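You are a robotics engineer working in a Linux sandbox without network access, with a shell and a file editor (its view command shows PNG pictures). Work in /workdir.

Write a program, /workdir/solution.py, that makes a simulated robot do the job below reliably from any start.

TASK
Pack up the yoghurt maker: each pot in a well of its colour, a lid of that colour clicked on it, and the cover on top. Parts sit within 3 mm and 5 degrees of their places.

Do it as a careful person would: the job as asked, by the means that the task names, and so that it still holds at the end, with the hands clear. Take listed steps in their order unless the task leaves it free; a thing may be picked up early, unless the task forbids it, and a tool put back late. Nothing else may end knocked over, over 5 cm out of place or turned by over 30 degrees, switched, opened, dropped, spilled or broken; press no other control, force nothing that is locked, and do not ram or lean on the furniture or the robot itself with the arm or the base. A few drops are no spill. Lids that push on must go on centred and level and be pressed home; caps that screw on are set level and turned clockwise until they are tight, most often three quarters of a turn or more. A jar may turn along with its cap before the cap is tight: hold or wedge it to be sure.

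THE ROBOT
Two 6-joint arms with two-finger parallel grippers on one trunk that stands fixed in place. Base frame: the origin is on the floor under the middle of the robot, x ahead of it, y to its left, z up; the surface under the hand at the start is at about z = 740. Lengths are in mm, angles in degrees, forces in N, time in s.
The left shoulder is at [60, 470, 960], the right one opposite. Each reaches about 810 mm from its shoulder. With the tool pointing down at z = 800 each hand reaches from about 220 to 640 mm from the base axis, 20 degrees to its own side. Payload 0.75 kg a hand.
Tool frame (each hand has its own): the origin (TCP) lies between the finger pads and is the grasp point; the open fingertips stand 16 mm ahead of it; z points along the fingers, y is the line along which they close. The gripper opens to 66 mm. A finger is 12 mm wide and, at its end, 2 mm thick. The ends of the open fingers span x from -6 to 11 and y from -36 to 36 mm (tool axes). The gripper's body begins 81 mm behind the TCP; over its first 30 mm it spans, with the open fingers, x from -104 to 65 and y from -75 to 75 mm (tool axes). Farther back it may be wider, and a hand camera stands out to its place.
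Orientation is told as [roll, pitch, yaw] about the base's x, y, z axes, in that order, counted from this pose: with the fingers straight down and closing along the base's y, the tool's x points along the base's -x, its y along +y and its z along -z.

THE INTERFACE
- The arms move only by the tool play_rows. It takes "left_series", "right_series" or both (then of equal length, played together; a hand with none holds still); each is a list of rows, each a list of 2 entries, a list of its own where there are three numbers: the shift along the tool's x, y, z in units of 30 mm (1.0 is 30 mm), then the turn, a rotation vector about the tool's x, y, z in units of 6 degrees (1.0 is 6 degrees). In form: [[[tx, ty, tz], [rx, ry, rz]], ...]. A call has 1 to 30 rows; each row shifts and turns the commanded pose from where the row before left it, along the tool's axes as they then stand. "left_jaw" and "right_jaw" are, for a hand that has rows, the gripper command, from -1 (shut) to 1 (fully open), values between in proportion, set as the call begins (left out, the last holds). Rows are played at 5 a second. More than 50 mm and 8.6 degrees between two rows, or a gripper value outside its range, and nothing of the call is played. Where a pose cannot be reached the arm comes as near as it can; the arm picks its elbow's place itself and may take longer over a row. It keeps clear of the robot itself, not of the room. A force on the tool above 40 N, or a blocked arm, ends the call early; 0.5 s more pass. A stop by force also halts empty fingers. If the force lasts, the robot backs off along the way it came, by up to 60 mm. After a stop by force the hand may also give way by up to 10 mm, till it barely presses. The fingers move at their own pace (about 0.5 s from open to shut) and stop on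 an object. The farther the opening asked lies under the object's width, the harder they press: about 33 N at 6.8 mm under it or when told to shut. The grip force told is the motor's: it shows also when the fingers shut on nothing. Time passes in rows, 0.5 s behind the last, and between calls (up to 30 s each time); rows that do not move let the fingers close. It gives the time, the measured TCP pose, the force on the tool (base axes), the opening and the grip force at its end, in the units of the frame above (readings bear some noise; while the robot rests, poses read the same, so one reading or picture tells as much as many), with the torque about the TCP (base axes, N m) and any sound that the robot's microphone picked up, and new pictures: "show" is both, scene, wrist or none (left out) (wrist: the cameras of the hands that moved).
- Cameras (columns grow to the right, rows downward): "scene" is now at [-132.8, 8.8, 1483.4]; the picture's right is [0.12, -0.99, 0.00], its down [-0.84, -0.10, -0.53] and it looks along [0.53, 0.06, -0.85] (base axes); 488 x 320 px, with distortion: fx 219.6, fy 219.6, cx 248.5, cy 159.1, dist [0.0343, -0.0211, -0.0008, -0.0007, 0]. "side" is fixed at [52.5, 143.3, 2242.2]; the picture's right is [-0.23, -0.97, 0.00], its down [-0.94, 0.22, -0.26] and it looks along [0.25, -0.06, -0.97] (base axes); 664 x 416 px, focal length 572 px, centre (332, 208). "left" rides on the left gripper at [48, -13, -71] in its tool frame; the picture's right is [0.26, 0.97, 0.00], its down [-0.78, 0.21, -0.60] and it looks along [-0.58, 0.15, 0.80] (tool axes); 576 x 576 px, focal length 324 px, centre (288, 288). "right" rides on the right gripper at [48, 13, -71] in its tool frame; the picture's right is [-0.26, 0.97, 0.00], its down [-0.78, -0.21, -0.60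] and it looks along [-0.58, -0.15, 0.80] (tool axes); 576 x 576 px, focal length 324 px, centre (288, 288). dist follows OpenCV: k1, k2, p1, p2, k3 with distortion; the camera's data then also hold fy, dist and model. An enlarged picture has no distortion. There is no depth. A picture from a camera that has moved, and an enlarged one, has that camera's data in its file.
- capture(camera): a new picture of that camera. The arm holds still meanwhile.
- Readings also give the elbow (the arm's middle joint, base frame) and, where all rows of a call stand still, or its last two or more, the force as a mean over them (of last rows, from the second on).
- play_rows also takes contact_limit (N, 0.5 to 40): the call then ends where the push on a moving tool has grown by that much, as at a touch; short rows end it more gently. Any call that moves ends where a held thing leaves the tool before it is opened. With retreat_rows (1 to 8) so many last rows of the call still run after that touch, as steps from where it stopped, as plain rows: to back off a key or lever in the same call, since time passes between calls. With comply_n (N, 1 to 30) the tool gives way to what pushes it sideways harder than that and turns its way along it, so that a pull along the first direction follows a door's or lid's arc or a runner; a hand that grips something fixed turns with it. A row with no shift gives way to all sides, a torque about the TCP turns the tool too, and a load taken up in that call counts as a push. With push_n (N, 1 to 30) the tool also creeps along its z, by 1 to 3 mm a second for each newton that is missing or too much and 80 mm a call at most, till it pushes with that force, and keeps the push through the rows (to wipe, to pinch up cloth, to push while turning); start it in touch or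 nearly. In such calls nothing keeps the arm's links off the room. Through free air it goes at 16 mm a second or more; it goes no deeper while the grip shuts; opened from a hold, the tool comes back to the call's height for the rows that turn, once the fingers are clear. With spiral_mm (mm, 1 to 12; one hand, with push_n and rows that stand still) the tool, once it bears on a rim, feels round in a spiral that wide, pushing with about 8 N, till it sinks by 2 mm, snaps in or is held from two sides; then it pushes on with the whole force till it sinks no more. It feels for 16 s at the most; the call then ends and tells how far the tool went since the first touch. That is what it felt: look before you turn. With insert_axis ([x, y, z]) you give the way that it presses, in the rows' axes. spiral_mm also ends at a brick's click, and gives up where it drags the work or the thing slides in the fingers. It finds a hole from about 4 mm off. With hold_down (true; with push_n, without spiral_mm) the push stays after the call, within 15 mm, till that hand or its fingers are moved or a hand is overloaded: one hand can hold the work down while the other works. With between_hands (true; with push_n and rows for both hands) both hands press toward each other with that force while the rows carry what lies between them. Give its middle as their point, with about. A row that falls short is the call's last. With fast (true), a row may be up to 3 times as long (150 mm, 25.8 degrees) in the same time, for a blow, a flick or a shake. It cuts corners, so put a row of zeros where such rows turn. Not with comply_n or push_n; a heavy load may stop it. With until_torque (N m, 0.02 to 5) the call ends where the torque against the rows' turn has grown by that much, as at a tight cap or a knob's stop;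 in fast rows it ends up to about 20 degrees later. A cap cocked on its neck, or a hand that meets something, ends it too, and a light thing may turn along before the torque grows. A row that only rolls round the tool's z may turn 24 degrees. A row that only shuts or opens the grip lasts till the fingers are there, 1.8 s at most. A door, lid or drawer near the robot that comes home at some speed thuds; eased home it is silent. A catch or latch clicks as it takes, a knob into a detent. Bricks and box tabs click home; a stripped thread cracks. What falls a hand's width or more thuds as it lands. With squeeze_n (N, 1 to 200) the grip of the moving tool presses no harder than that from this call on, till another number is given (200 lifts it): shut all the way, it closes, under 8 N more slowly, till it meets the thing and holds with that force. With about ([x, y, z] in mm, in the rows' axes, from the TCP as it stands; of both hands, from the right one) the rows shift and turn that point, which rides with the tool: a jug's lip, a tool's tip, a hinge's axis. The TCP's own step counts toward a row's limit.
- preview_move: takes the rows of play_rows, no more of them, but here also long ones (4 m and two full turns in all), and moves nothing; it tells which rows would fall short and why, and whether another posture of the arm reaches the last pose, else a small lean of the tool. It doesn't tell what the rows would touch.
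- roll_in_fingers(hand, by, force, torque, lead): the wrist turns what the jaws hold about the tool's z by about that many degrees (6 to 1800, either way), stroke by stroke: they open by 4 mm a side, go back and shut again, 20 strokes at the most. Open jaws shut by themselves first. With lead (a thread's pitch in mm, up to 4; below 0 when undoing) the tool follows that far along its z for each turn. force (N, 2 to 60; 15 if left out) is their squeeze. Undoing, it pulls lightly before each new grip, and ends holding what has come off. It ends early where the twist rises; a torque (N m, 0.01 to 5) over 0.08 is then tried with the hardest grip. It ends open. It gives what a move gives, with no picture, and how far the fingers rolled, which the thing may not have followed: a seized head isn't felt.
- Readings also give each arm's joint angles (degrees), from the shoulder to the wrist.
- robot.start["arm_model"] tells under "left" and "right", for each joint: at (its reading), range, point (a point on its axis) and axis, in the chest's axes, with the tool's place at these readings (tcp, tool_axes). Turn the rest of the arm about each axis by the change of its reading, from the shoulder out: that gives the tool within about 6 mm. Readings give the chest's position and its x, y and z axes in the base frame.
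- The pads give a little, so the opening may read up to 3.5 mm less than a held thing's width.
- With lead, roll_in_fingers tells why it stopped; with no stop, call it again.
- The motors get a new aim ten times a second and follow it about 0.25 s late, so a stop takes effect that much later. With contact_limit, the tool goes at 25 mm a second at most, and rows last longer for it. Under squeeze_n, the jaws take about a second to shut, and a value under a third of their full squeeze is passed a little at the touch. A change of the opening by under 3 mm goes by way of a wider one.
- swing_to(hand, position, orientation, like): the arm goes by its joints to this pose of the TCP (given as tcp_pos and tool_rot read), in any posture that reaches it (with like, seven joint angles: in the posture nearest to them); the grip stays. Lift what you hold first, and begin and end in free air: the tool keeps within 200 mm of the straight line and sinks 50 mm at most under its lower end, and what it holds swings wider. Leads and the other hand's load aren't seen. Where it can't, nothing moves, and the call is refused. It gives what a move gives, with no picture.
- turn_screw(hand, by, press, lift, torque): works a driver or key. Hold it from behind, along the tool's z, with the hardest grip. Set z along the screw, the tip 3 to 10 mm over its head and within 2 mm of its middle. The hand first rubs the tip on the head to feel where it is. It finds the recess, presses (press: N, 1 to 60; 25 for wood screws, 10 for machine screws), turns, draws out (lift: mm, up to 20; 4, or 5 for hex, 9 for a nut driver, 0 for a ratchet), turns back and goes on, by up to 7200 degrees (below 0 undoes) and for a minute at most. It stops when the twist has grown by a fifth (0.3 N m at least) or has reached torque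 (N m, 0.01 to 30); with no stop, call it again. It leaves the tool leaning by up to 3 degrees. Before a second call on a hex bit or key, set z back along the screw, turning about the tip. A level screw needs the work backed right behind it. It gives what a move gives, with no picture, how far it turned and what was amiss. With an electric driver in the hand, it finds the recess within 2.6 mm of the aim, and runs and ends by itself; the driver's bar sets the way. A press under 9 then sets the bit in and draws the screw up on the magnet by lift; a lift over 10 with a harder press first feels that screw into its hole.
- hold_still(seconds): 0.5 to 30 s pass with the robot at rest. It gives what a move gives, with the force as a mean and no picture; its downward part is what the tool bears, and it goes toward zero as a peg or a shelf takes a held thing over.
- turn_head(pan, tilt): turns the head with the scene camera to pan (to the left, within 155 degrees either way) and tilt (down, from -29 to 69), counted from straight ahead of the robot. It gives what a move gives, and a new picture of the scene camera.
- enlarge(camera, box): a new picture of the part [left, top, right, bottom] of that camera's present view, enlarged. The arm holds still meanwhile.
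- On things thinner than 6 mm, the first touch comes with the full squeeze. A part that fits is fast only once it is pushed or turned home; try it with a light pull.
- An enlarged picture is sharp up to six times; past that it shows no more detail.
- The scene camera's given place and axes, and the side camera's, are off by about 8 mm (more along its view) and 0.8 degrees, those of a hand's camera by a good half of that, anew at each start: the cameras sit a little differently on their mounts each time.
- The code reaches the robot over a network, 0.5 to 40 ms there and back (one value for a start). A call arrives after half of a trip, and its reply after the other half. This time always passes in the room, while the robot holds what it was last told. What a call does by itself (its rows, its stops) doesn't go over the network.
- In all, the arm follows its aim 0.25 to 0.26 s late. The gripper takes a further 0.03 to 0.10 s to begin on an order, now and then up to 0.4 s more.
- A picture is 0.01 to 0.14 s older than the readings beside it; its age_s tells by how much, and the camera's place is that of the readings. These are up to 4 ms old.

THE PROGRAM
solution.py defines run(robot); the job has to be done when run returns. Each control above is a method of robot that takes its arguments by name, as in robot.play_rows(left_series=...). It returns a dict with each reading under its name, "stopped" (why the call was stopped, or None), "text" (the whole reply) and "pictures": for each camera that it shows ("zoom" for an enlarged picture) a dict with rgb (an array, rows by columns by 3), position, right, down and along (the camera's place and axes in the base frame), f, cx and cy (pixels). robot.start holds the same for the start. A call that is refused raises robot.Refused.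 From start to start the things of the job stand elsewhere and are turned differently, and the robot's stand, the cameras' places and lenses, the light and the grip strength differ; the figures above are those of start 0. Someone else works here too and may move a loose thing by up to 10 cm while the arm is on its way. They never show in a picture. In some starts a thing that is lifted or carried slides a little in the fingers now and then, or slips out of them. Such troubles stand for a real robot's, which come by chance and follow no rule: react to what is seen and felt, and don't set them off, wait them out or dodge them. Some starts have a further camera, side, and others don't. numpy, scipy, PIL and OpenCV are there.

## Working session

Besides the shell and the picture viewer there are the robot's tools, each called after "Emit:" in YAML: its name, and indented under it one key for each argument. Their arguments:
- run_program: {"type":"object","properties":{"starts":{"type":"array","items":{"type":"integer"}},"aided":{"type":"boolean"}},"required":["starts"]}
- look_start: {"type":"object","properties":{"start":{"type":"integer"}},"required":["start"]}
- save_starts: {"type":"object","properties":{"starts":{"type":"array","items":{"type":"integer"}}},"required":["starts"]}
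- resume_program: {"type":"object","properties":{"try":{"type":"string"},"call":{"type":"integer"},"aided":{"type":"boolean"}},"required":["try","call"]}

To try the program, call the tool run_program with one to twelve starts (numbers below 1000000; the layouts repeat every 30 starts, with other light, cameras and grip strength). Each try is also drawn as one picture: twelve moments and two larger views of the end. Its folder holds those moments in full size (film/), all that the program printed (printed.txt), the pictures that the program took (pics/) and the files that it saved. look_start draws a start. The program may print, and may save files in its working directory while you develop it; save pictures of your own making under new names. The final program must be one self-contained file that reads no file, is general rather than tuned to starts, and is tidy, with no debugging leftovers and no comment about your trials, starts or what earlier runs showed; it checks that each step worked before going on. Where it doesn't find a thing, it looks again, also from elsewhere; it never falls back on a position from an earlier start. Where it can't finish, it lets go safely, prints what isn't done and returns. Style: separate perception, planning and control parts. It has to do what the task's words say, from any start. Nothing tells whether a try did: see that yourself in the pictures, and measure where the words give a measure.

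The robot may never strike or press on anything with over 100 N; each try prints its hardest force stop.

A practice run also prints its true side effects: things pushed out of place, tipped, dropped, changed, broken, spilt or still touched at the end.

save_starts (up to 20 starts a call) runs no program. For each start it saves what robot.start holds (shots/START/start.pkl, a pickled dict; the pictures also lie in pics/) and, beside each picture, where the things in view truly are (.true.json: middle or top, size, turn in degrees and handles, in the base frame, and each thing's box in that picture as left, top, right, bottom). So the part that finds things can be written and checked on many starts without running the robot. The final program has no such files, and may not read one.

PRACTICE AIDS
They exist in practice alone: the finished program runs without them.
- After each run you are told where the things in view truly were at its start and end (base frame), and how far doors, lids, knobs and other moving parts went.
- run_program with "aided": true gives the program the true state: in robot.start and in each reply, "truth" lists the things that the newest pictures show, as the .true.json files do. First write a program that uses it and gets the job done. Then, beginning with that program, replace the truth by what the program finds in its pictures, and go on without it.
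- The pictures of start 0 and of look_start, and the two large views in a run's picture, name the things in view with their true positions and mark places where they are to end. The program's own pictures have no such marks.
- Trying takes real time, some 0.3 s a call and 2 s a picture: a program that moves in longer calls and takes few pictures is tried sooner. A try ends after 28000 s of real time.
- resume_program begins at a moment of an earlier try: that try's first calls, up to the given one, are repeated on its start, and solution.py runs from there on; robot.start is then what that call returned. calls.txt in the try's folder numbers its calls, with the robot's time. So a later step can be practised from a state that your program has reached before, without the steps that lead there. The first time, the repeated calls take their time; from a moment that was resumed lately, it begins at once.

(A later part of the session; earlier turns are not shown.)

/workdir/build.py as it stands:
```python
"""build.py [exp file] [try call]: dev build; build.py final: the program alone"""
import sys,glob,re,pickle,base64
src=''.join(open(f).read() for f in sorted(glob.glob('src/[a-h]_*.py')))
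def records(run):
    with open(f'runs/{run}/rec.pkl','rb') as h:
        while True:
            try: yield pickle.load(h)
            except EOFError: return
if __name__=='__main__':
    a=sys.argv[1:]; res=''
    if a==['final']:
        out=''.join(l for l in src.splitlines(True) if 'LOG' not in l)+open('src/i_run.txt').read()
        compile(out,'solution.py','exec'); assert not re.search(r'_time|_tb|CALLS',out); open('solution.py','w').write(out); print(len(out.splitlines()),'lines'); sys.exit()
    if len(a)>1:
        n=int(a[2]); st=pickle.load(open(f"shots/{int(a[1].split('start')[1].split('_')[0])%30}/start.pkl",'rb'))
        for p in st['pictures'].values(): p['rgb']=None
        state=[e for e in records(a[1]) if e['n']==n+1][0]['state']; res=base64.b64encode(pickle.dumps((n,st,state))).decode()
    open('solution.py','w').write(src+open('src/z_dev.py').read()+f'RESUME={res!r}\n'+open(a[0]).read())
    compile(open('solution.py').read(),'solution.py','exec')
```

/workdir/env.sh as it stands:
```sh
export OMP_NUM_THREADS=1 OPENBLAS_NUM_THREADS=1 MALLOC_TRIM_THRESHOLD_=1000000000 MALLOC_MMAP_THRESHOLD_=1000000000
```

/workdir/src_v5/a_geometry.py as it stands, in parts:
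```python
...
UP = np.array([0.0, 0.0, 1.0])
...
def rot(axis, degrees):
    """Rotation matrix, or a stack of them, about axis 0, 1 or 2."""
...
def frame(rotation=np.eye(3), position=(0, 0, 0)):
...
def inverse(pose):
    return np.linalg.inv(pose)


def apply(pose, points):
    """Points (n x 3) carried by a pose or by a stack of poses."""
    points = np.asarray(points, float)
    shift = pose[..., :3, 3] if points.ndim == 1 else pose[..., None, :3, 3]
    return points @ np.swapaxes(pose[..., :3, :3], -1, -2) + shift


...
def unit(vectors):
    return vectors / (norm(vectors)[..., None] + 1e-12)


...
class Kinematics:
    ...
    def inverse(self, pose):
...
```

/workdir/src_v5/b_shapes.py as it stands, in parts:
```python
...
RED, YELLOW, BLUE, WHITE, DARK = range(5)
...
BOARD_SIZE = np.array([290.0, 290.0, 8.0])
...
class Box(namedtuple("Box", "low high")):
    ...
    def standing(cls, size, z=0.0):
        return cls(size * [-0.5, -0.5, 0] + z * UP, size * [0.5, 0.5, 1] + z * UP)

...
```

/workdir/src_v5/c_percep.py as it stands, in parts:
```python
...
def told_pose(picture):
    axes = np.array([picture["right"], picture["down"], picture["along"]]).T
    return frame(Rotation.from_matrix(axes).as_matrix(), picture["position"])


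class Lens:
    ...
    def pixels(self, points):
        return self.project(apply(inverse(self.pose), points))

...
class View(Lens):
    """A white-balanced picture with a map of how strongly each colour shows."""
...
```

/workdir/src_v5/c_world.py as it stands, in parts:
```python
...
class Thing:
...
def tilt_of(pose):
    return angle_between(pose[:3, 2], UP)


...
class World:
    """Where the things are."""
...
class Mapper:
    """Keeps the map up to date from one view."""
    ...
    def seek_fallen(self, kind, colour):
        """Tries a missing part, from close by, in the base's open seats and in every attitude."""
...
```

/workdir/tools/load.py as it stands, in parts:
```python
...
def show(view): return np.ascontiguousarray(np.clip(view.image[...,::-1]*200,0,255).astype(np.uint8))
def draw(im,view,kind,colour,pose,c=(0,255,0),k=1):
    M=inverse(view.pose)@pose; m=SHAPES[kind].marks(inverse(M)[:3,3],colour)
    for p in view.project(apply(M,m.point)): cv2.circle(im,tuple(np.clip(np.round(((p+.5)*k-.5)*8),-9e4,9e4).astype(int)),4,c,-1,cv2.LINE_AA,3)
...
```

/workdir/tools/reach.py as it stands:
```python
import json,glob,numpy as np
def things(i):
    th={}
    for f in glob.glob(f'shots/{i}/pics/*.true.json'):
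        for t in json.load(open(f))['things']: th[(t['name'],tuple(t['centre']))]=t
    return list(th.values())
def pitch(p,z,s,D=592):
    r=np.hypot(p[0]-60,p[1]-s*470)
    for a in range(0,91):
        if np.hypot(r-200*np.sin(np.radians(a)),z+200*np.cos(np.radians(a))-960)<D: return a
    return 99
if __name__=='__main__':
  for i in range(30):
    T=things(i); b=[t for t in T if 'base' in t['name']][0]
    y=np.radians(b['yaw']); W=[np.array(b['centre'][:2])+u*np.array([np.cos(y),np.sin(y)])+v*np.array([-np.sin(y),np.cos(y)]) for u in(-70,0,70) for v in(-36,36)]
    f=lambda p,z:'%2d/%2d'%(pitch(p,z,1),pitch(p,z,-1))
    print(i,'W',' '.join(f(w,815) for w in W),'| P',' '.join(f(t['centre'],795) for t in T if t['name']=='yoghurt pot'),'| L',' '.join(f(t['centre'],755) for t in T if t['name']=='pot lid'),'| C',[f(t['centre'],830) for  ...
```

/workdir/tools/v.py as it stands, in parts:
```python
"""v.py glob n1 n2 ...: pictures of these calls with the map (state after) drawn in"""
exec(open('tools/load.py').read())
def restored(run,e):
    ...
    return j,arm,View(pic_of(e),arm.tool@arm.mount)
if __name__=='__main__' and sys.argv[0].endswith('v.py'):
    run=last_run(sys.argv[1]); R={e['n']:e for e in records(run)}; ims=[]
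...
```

View /workdir/views/a.png

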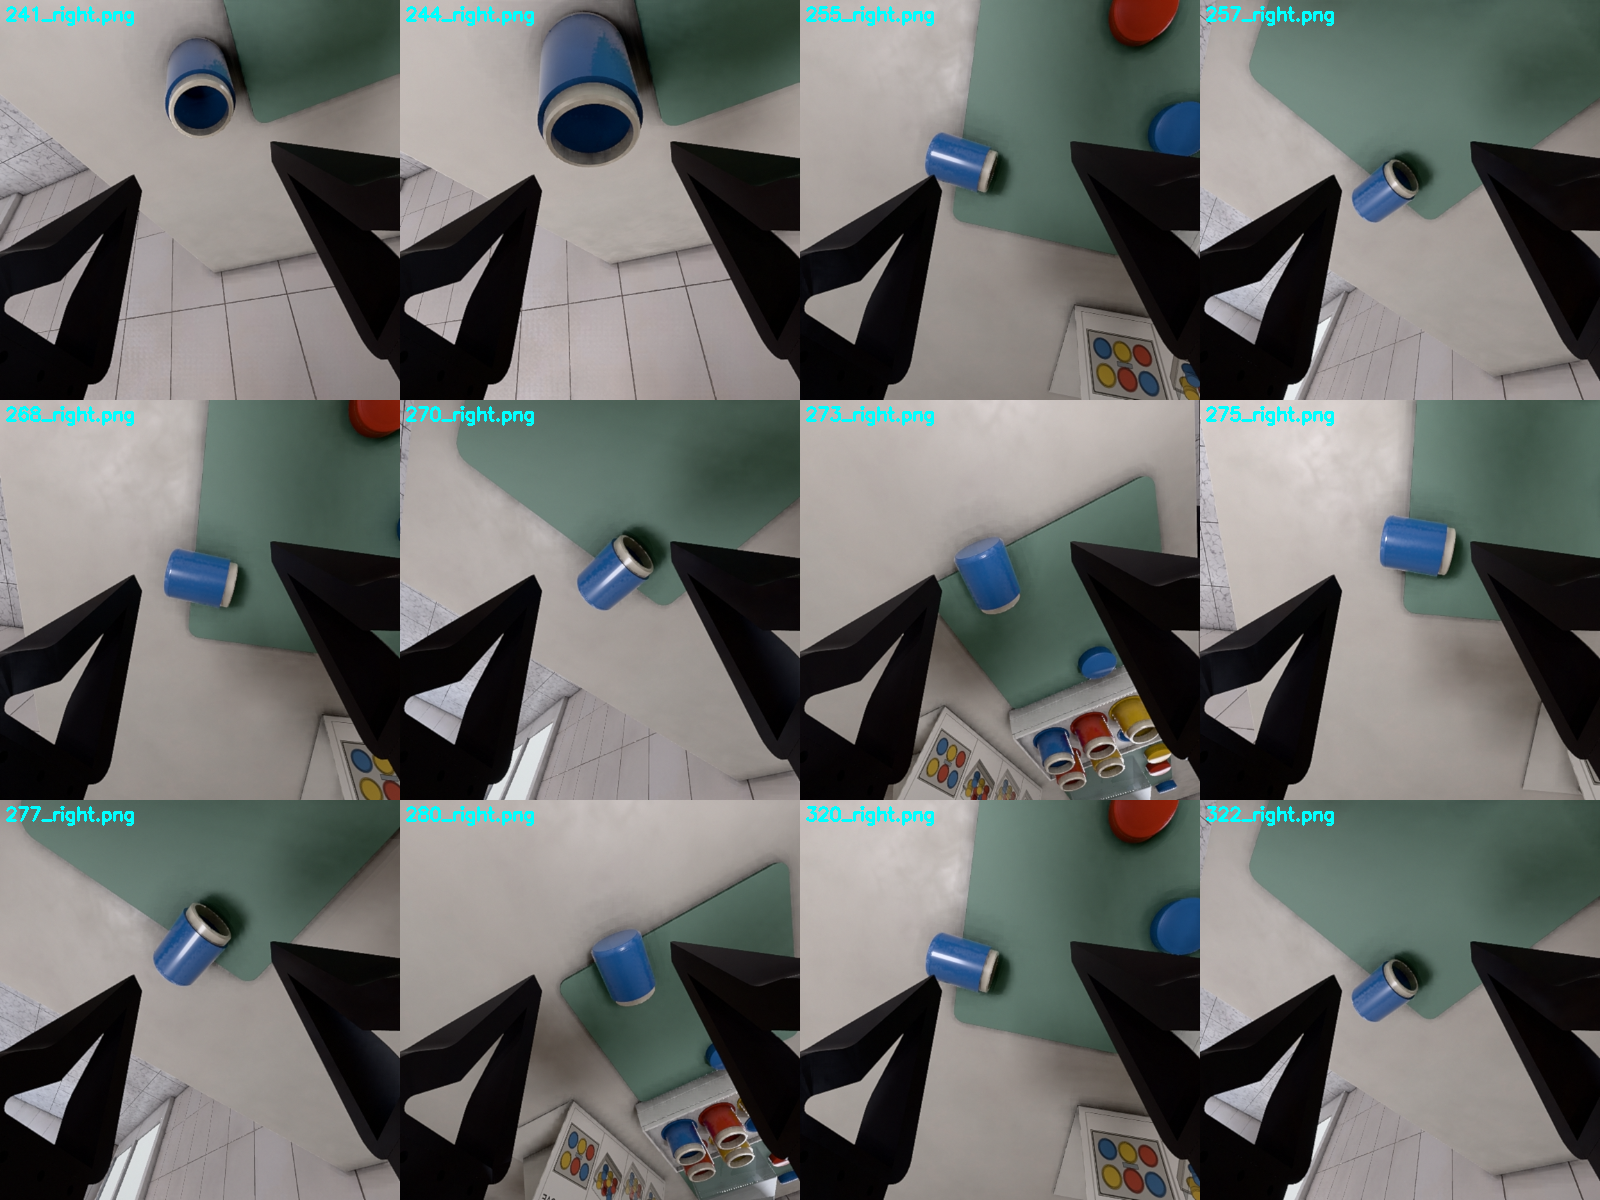

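```bash
cd /workdir && . ./env.sh && cat tools/load.py | head -40; cat > tools/f1.py <<'E'
"""f1.py run n n ...: seek a fallen blue pot in saved pictures (told camera poses)"""
exec(open('tools/load.py').read())
import json,glob,time
def saved(run,n):
    f=glob.glob(f'runs/{run}/pics/{int(n):03d}_*.png')[0]; p=json.load(open(f[:-3]+'json')); p['rgb']=cv2.imread(f)[...,::-1].copy(); return View(p,told_pose(p))
def world_for(run):
    w=World(); b={'184':(483,44,180),'187':(469,80,-90)}[run[-3:]]
    w.base=Thing('base',None,frame(rot(2,b[2]),[b[0],b[1],740]),1.5); w.boards=[(frame(position=[449,-210,740]),Box.standing(BOARD_SIZE))]; return w
if __name__=='__main__':
    run=sys.argv[1]; ims=[]
    for n in sys.argv[2:]:
        v=saved(run,n); w=world_for(run); m=Mapper(w,v,.004); S=[]; F=fit
        def fit(*a,**k):
            s=F(*a,**k); S.append(s); return s
        t0=time.time(); m.seek_fallen('pot',BLUE); fit=F
        S=sorted(S,key=lambda s:-s.merit)[:3]; im=show(v)
        print(n,'%.1fs'%(time.time()-t0),'ACCEPTED' if w.things else 'no',*['| %s tilt %.0f sh %.2f su %.2f end %.2f'%(apply(s.pose,34.5*UP).round(),tilt_of(s.pose),s.shown,s.support,unit(inverse(s.pose)[:3,:3]@v.eye+inverse(s.pose)[:3,3]-34.5*UP)[2]) for s in S])
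        if S: draw(im,v,'pot',BLUE,S[0].pose,(0,255,0)); c=np.clip(v.pixels(apply(S[0].pose,34.5*UP)).astype(int),100,476); im=im[c[1]-100:c[1]+100,c[0]-100:c[0]+100]
        im=cv2.resize(im,(400,400),interpolation=cv2.INTER_CUBIC); cv2.putText(im,str(n),(5,20),0,.7,(255,255,0),2); ims.append(im)
    while len(ims)%4: ims.append(ims[0]*0)
    cv2.imwrite('views/a.png',np.vstack([np.hstack(ims[i:i+4]) for i in range(0,len(ims),4)]))
E
python tools/f1.py 041_start184 255 257 268 270 273 275 277 280; ls runs/041_start187/pics | grep png | grep -v "zoom\|scene" | tr '\n' ' ' | sed 's/.png//g;s/_left/l/g;s/_right/r/g' | cut -c1-900
```

```text
import pickle,glob,sys,time,json
for f in sorted(glob.glob('src/[a-h]_*.py')): exec(compile(open(f).read(),f,'exec'))
np.set_printoptions(precision=2,suppress=True,linewidth=200)
sys.path[:0]=['tools','.']
from reach import things as truth
def show(view): return np.ascontiguousarray(np.clip(view.image[...,::-1]*200,0,255).astype(np.uint8))
def draw(im,view,kind,colour,pose,c=(0,255,0),k=1):
    M=inverse(view.pose)@pose; m=SHAPES[kind].marks(inverse(M)[:3,3],colour)
    for p in view.project(apply(M,m.point)): cv2.circle(im,tuple(np.clip(np.round(((p+.5)*k-.5)*8),-9e4,9e4).astype(int)),4,c,-1,cv2.LINE_AA,3)
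from build import records
def pic_of(e):
    c,p=list(e['pictures'].items())[0]; return {**p,'rgb':cv2.imdecode(p['rgb'],1)[...,::-1].copy()}
def last_run(g=''): return g if glob.glob('runs/'+g) and g else sorted(glob.glob(f'runs/*{g}*'))[-1][5:]
def state(e): return pickle.loads(e['state'])
def LOG(*a):
    if __import__('os').environ.get('V'): print(*[np.round(x,2) if isinstance(x,(float,tuple)) else x for x in a])
255 8.2s ACCEPTED | [ 430. -115.  778.] tilt 153 sh 0.70 su 0.92 end -0.99 | [ 508. -332.  758.] tilt 96 sh 0.96 su 0.81 end -0.35 | [ 426. -105.  778.] tilt 177 sh 0.49 su 0.98 end -0.80
257 6.1s no | [ 511. -330.  766.] tilt 90 sh 0.75 su 0.95 end 0.55 | [ 511. -330.  766.] tilt 90 sh 0.75 su 0.95 end 0.55 | [ 511. -330.  765.] tilt 89 sh 0.76 su 0.94 end 0.56
268 5.1s no | [ 507. -330.  757.] tilt 97 sh 1.00 su 0.99 end -0.20 | [ 507. -330.  757.] tilt 96 sh 1.00 su 0.98 end -0.19 | [ 507. -322.  762.] tilt 91 sh 1.00 su 0.84 end 0.04
270 5.9s no | [ 509. -329.  765.] tilt 90 sh 0.75 su 0.96 end 0.43 | [ 509. -330.  765.] tilt 90 sh 0.75 su 0.96 end 0.43 | [ 509. -329.  765.] tilt 90 sh 0.75 su 0.94 end 0.43
273 8.4s no | [ 501. -315.  763.] tilt 91 sh 1.00 su 0.85 end -0.39 | [ 423. -117.  787.] tilt 177 sh 0.87 su 0.69 end -0.62 | [ 422. -114.  784.] tilt 176 sh 0.88 su 0.68 end -0.63
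275 3.2s no | [ 507. -321.  766.] tilt 90 sh 1.00 su 0.89 end 0.01 | [ 507. -321.  766.] tilt 90 sh 1.00 su 0.87 end 0.01 | [ 507. -328.  764.] tilt 96 sh 1.00 su 0.81 end -0.15
277 7.3s no | [ 508. -338.  763.] tilt 94 sh 0.92 su 0.85 end -0.51 | [ 508. -338.  763.] tilt 94 sh 0.92 su 0.84 end -0.51 | [ 508. -338.  763.] tilt 93 sh 0.91 su 0.84 end -0.50
280 5.7s no | [ 501. -315.  765.] tilt 90 sh 0.99 su 0.93 end -0.41 | [ 501. -315.  766.] tilt 90 sh 0.99 su 0.93 end -0.41 | [ 503. -319.  772.] tilt 86 sh 0.99 su 0.64 end -0.34
000l 000r 000_side 012l 015l 019l 023l 026l 029l 033r 036r 039r 043r 046r 050r 053r 056r 064r 066r 080r 083r 086r 092r 094r 105r 109l 112l 119l 121l 131l 135r 139r 143r 153r 157l 160l 171l 174l 185r 188r 190r 193r 195r 198r 200r 202r 205r 208l 211l 213l 217r 219r 222l 225l 227l 230r 232r 234r 238l 240l 242l 245r 248r 255r 257r 266r 269r 272r 276r 287r 291l 294l 298l 300l 311l 315l 317l 327r 329r 332r 334r 336r 338r 341r 343r 345r 348l 351l 353l 356r 358r 361l 363l 366l 369r 371r 373r 376l 378l 380l 384l 387l 397r 399r 401r 403r 406r 408r 410r 412r 414r 417l 420l 422l 425r 427r 430l 432l 434l 437r 439r 442r 445l 447l 449l 453l 455l 465r 467r 469r 471r 473r 476r 478r 480r 482r 485l 487l 489l 492r 495r 498l 500l 502l 505r 507r 509r 512l 514l 516l 521l 523l 533r 535r 537r 539r 541r 543r 546r 548r 550r 553l 555l 557l 560r 562r 565l 568l 570l 573r 575r 577r 580l 582l 584l 588l 590l 600r 602r 6
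```

View /workdir/views/a.png

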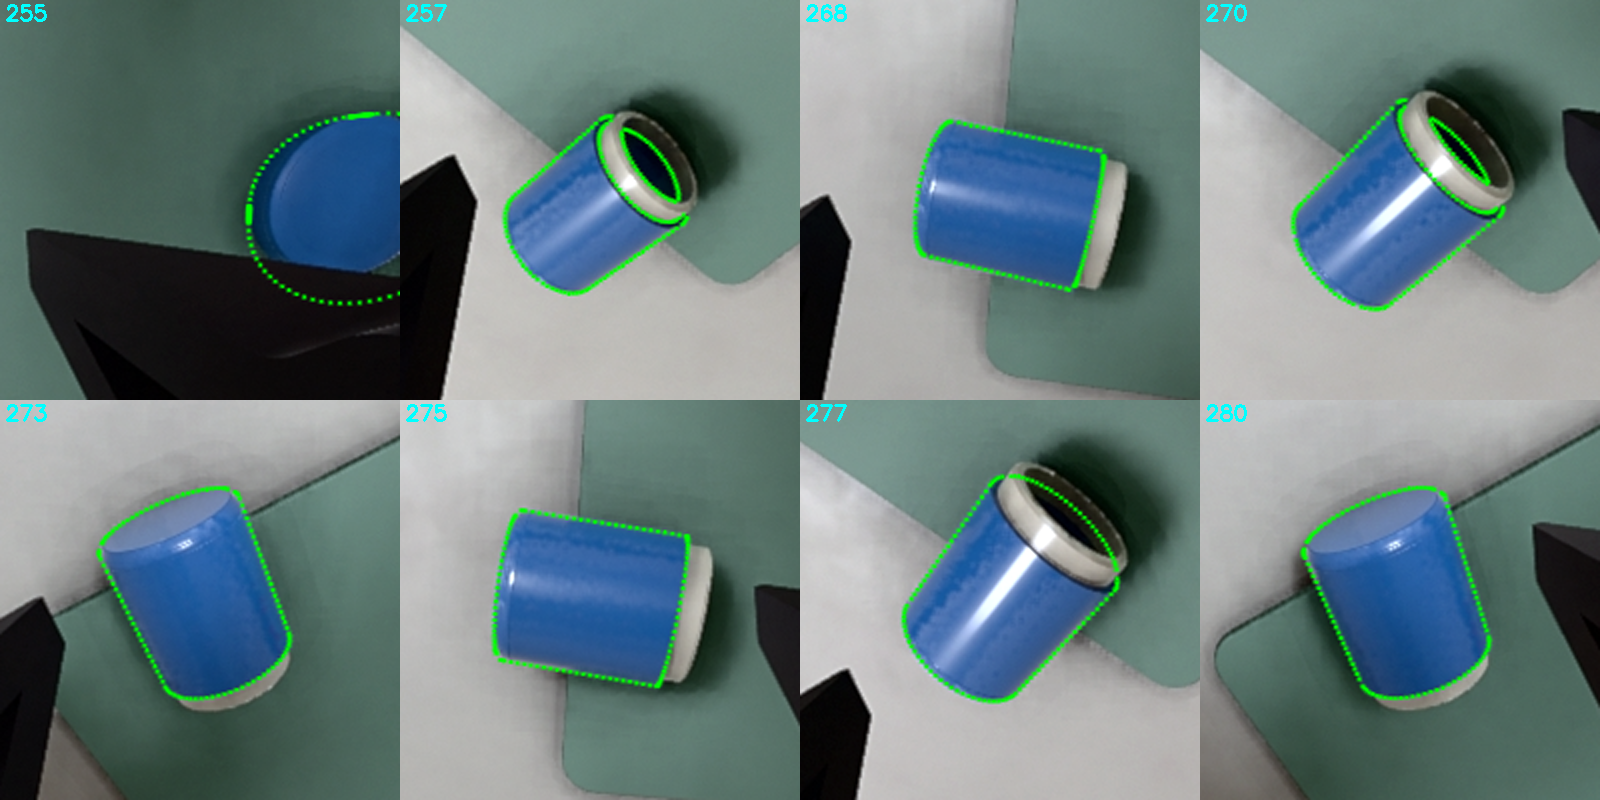

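```bash
cd /workdir && ls src && wc -l src/* && cat tools/f1.py && cat env.sh
```

```text
a_geometry.py
b_shapes.py
c_percep.py
c_world.py
d_plan.py
e_control.py
f_watch.py
g_handle.py
h_job.py
i_run.txt
z_dev.py
   166 src/a_geometry.py
   233 src/b_shapes.py
   287 src/c_percep.py
   554 src/c_world.py
   335 src/d_plan.py
   210 src/e_control.py
   163 src/f_watch.py
   215 src/g_handle.py
   100 src/h_job.py
     5 src/i_run.txt
    42 src/z_dev.py
  2310 total
"""f1.py run n n ...: seek a fallen blue pot in saved pictures (told camera poses)"""
exec(open('tools/load.py').read())
import json,glob,time
def saved(run,n):
    f=glob.glob(f'runs/{run}/pics/{int(n):03d}_*.png')[0]; p=json.load(open(f[:-3]+'json')); p['rgb']=cv2.imread(f)[...,::-1].copy(); return View(p,told_pose(p))
def world_for(run):
    w=World(); b={'184':(483,44,180),'187':(469,80,-90)}[run[-3:]]
    w.base=Thing('base',None,frame(rot(2,b[2]),[b[0],b[1],740]),1.5); w.boards=[(frame(position=[449,-210,740]),Box.standing(BOARD_SIZE))]; return w
if __name__=='__main__':
    run=sys.argv[1]; ims=[]
    for n in sys.argv[2:]:
        v=saved(run,n); w=world_for(run); m=Mapper(w,v,.004); S=[]; F=fit
        def fit(*a,**k):
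            s=F(*a,**k); S.append(s); return s
        t0=time.time(); m.seek_fallen('pot',BLUE); fit=F
        S=sorted(S,key=lambda s:-s.merit)[:3]; im=show(v)
        print(n,'%.1fs'%(time.time()-t0),'ACCEPTED' if w.things else 'no',*['| %s tilt %.0f sh %.2f su %.2f end %.2f'%(apply(s.pose,34.5*UP).round(),tilt_of(s.pose),s.shown,s.support,unit(inverse(s.pose)[:3,:3]@v.eye+inverse(s.pose)[:3,3]-34.5*UP)[2]) for s in S])
        if S: draw(im,v,'pot',BLUE,S[0].pose,(0,255,0)); c=np.clip(v.pixels(apply(S[0].pose,34.5*UP)).astype(int),100,476); im=im[c[1]-100:c[1]+100,c[0]-100:c[0]+100]
        im=cv2.resize(im,(400,400),interpolation=cv2.INTER_CUBIC); cv2.putText(im,str(n),(5,20),0,.7,(255,255,0),2); ims.append(im)
    while len(ims)%4: ims.append(ims[0]*0)
    cv2.imwrite('views/a.png',np.vstack([np.hstack(ims[i:i+4]) for i in range(0,len(ims),4)]))
export OMP_NUM_THREADS=1 OPENBLAS_NUM_THREADS=1 MALLOC_TRIM_THRESHOLD_=1000000000 MALLOC_MMAP_THRESHOLD_=1000000000
```

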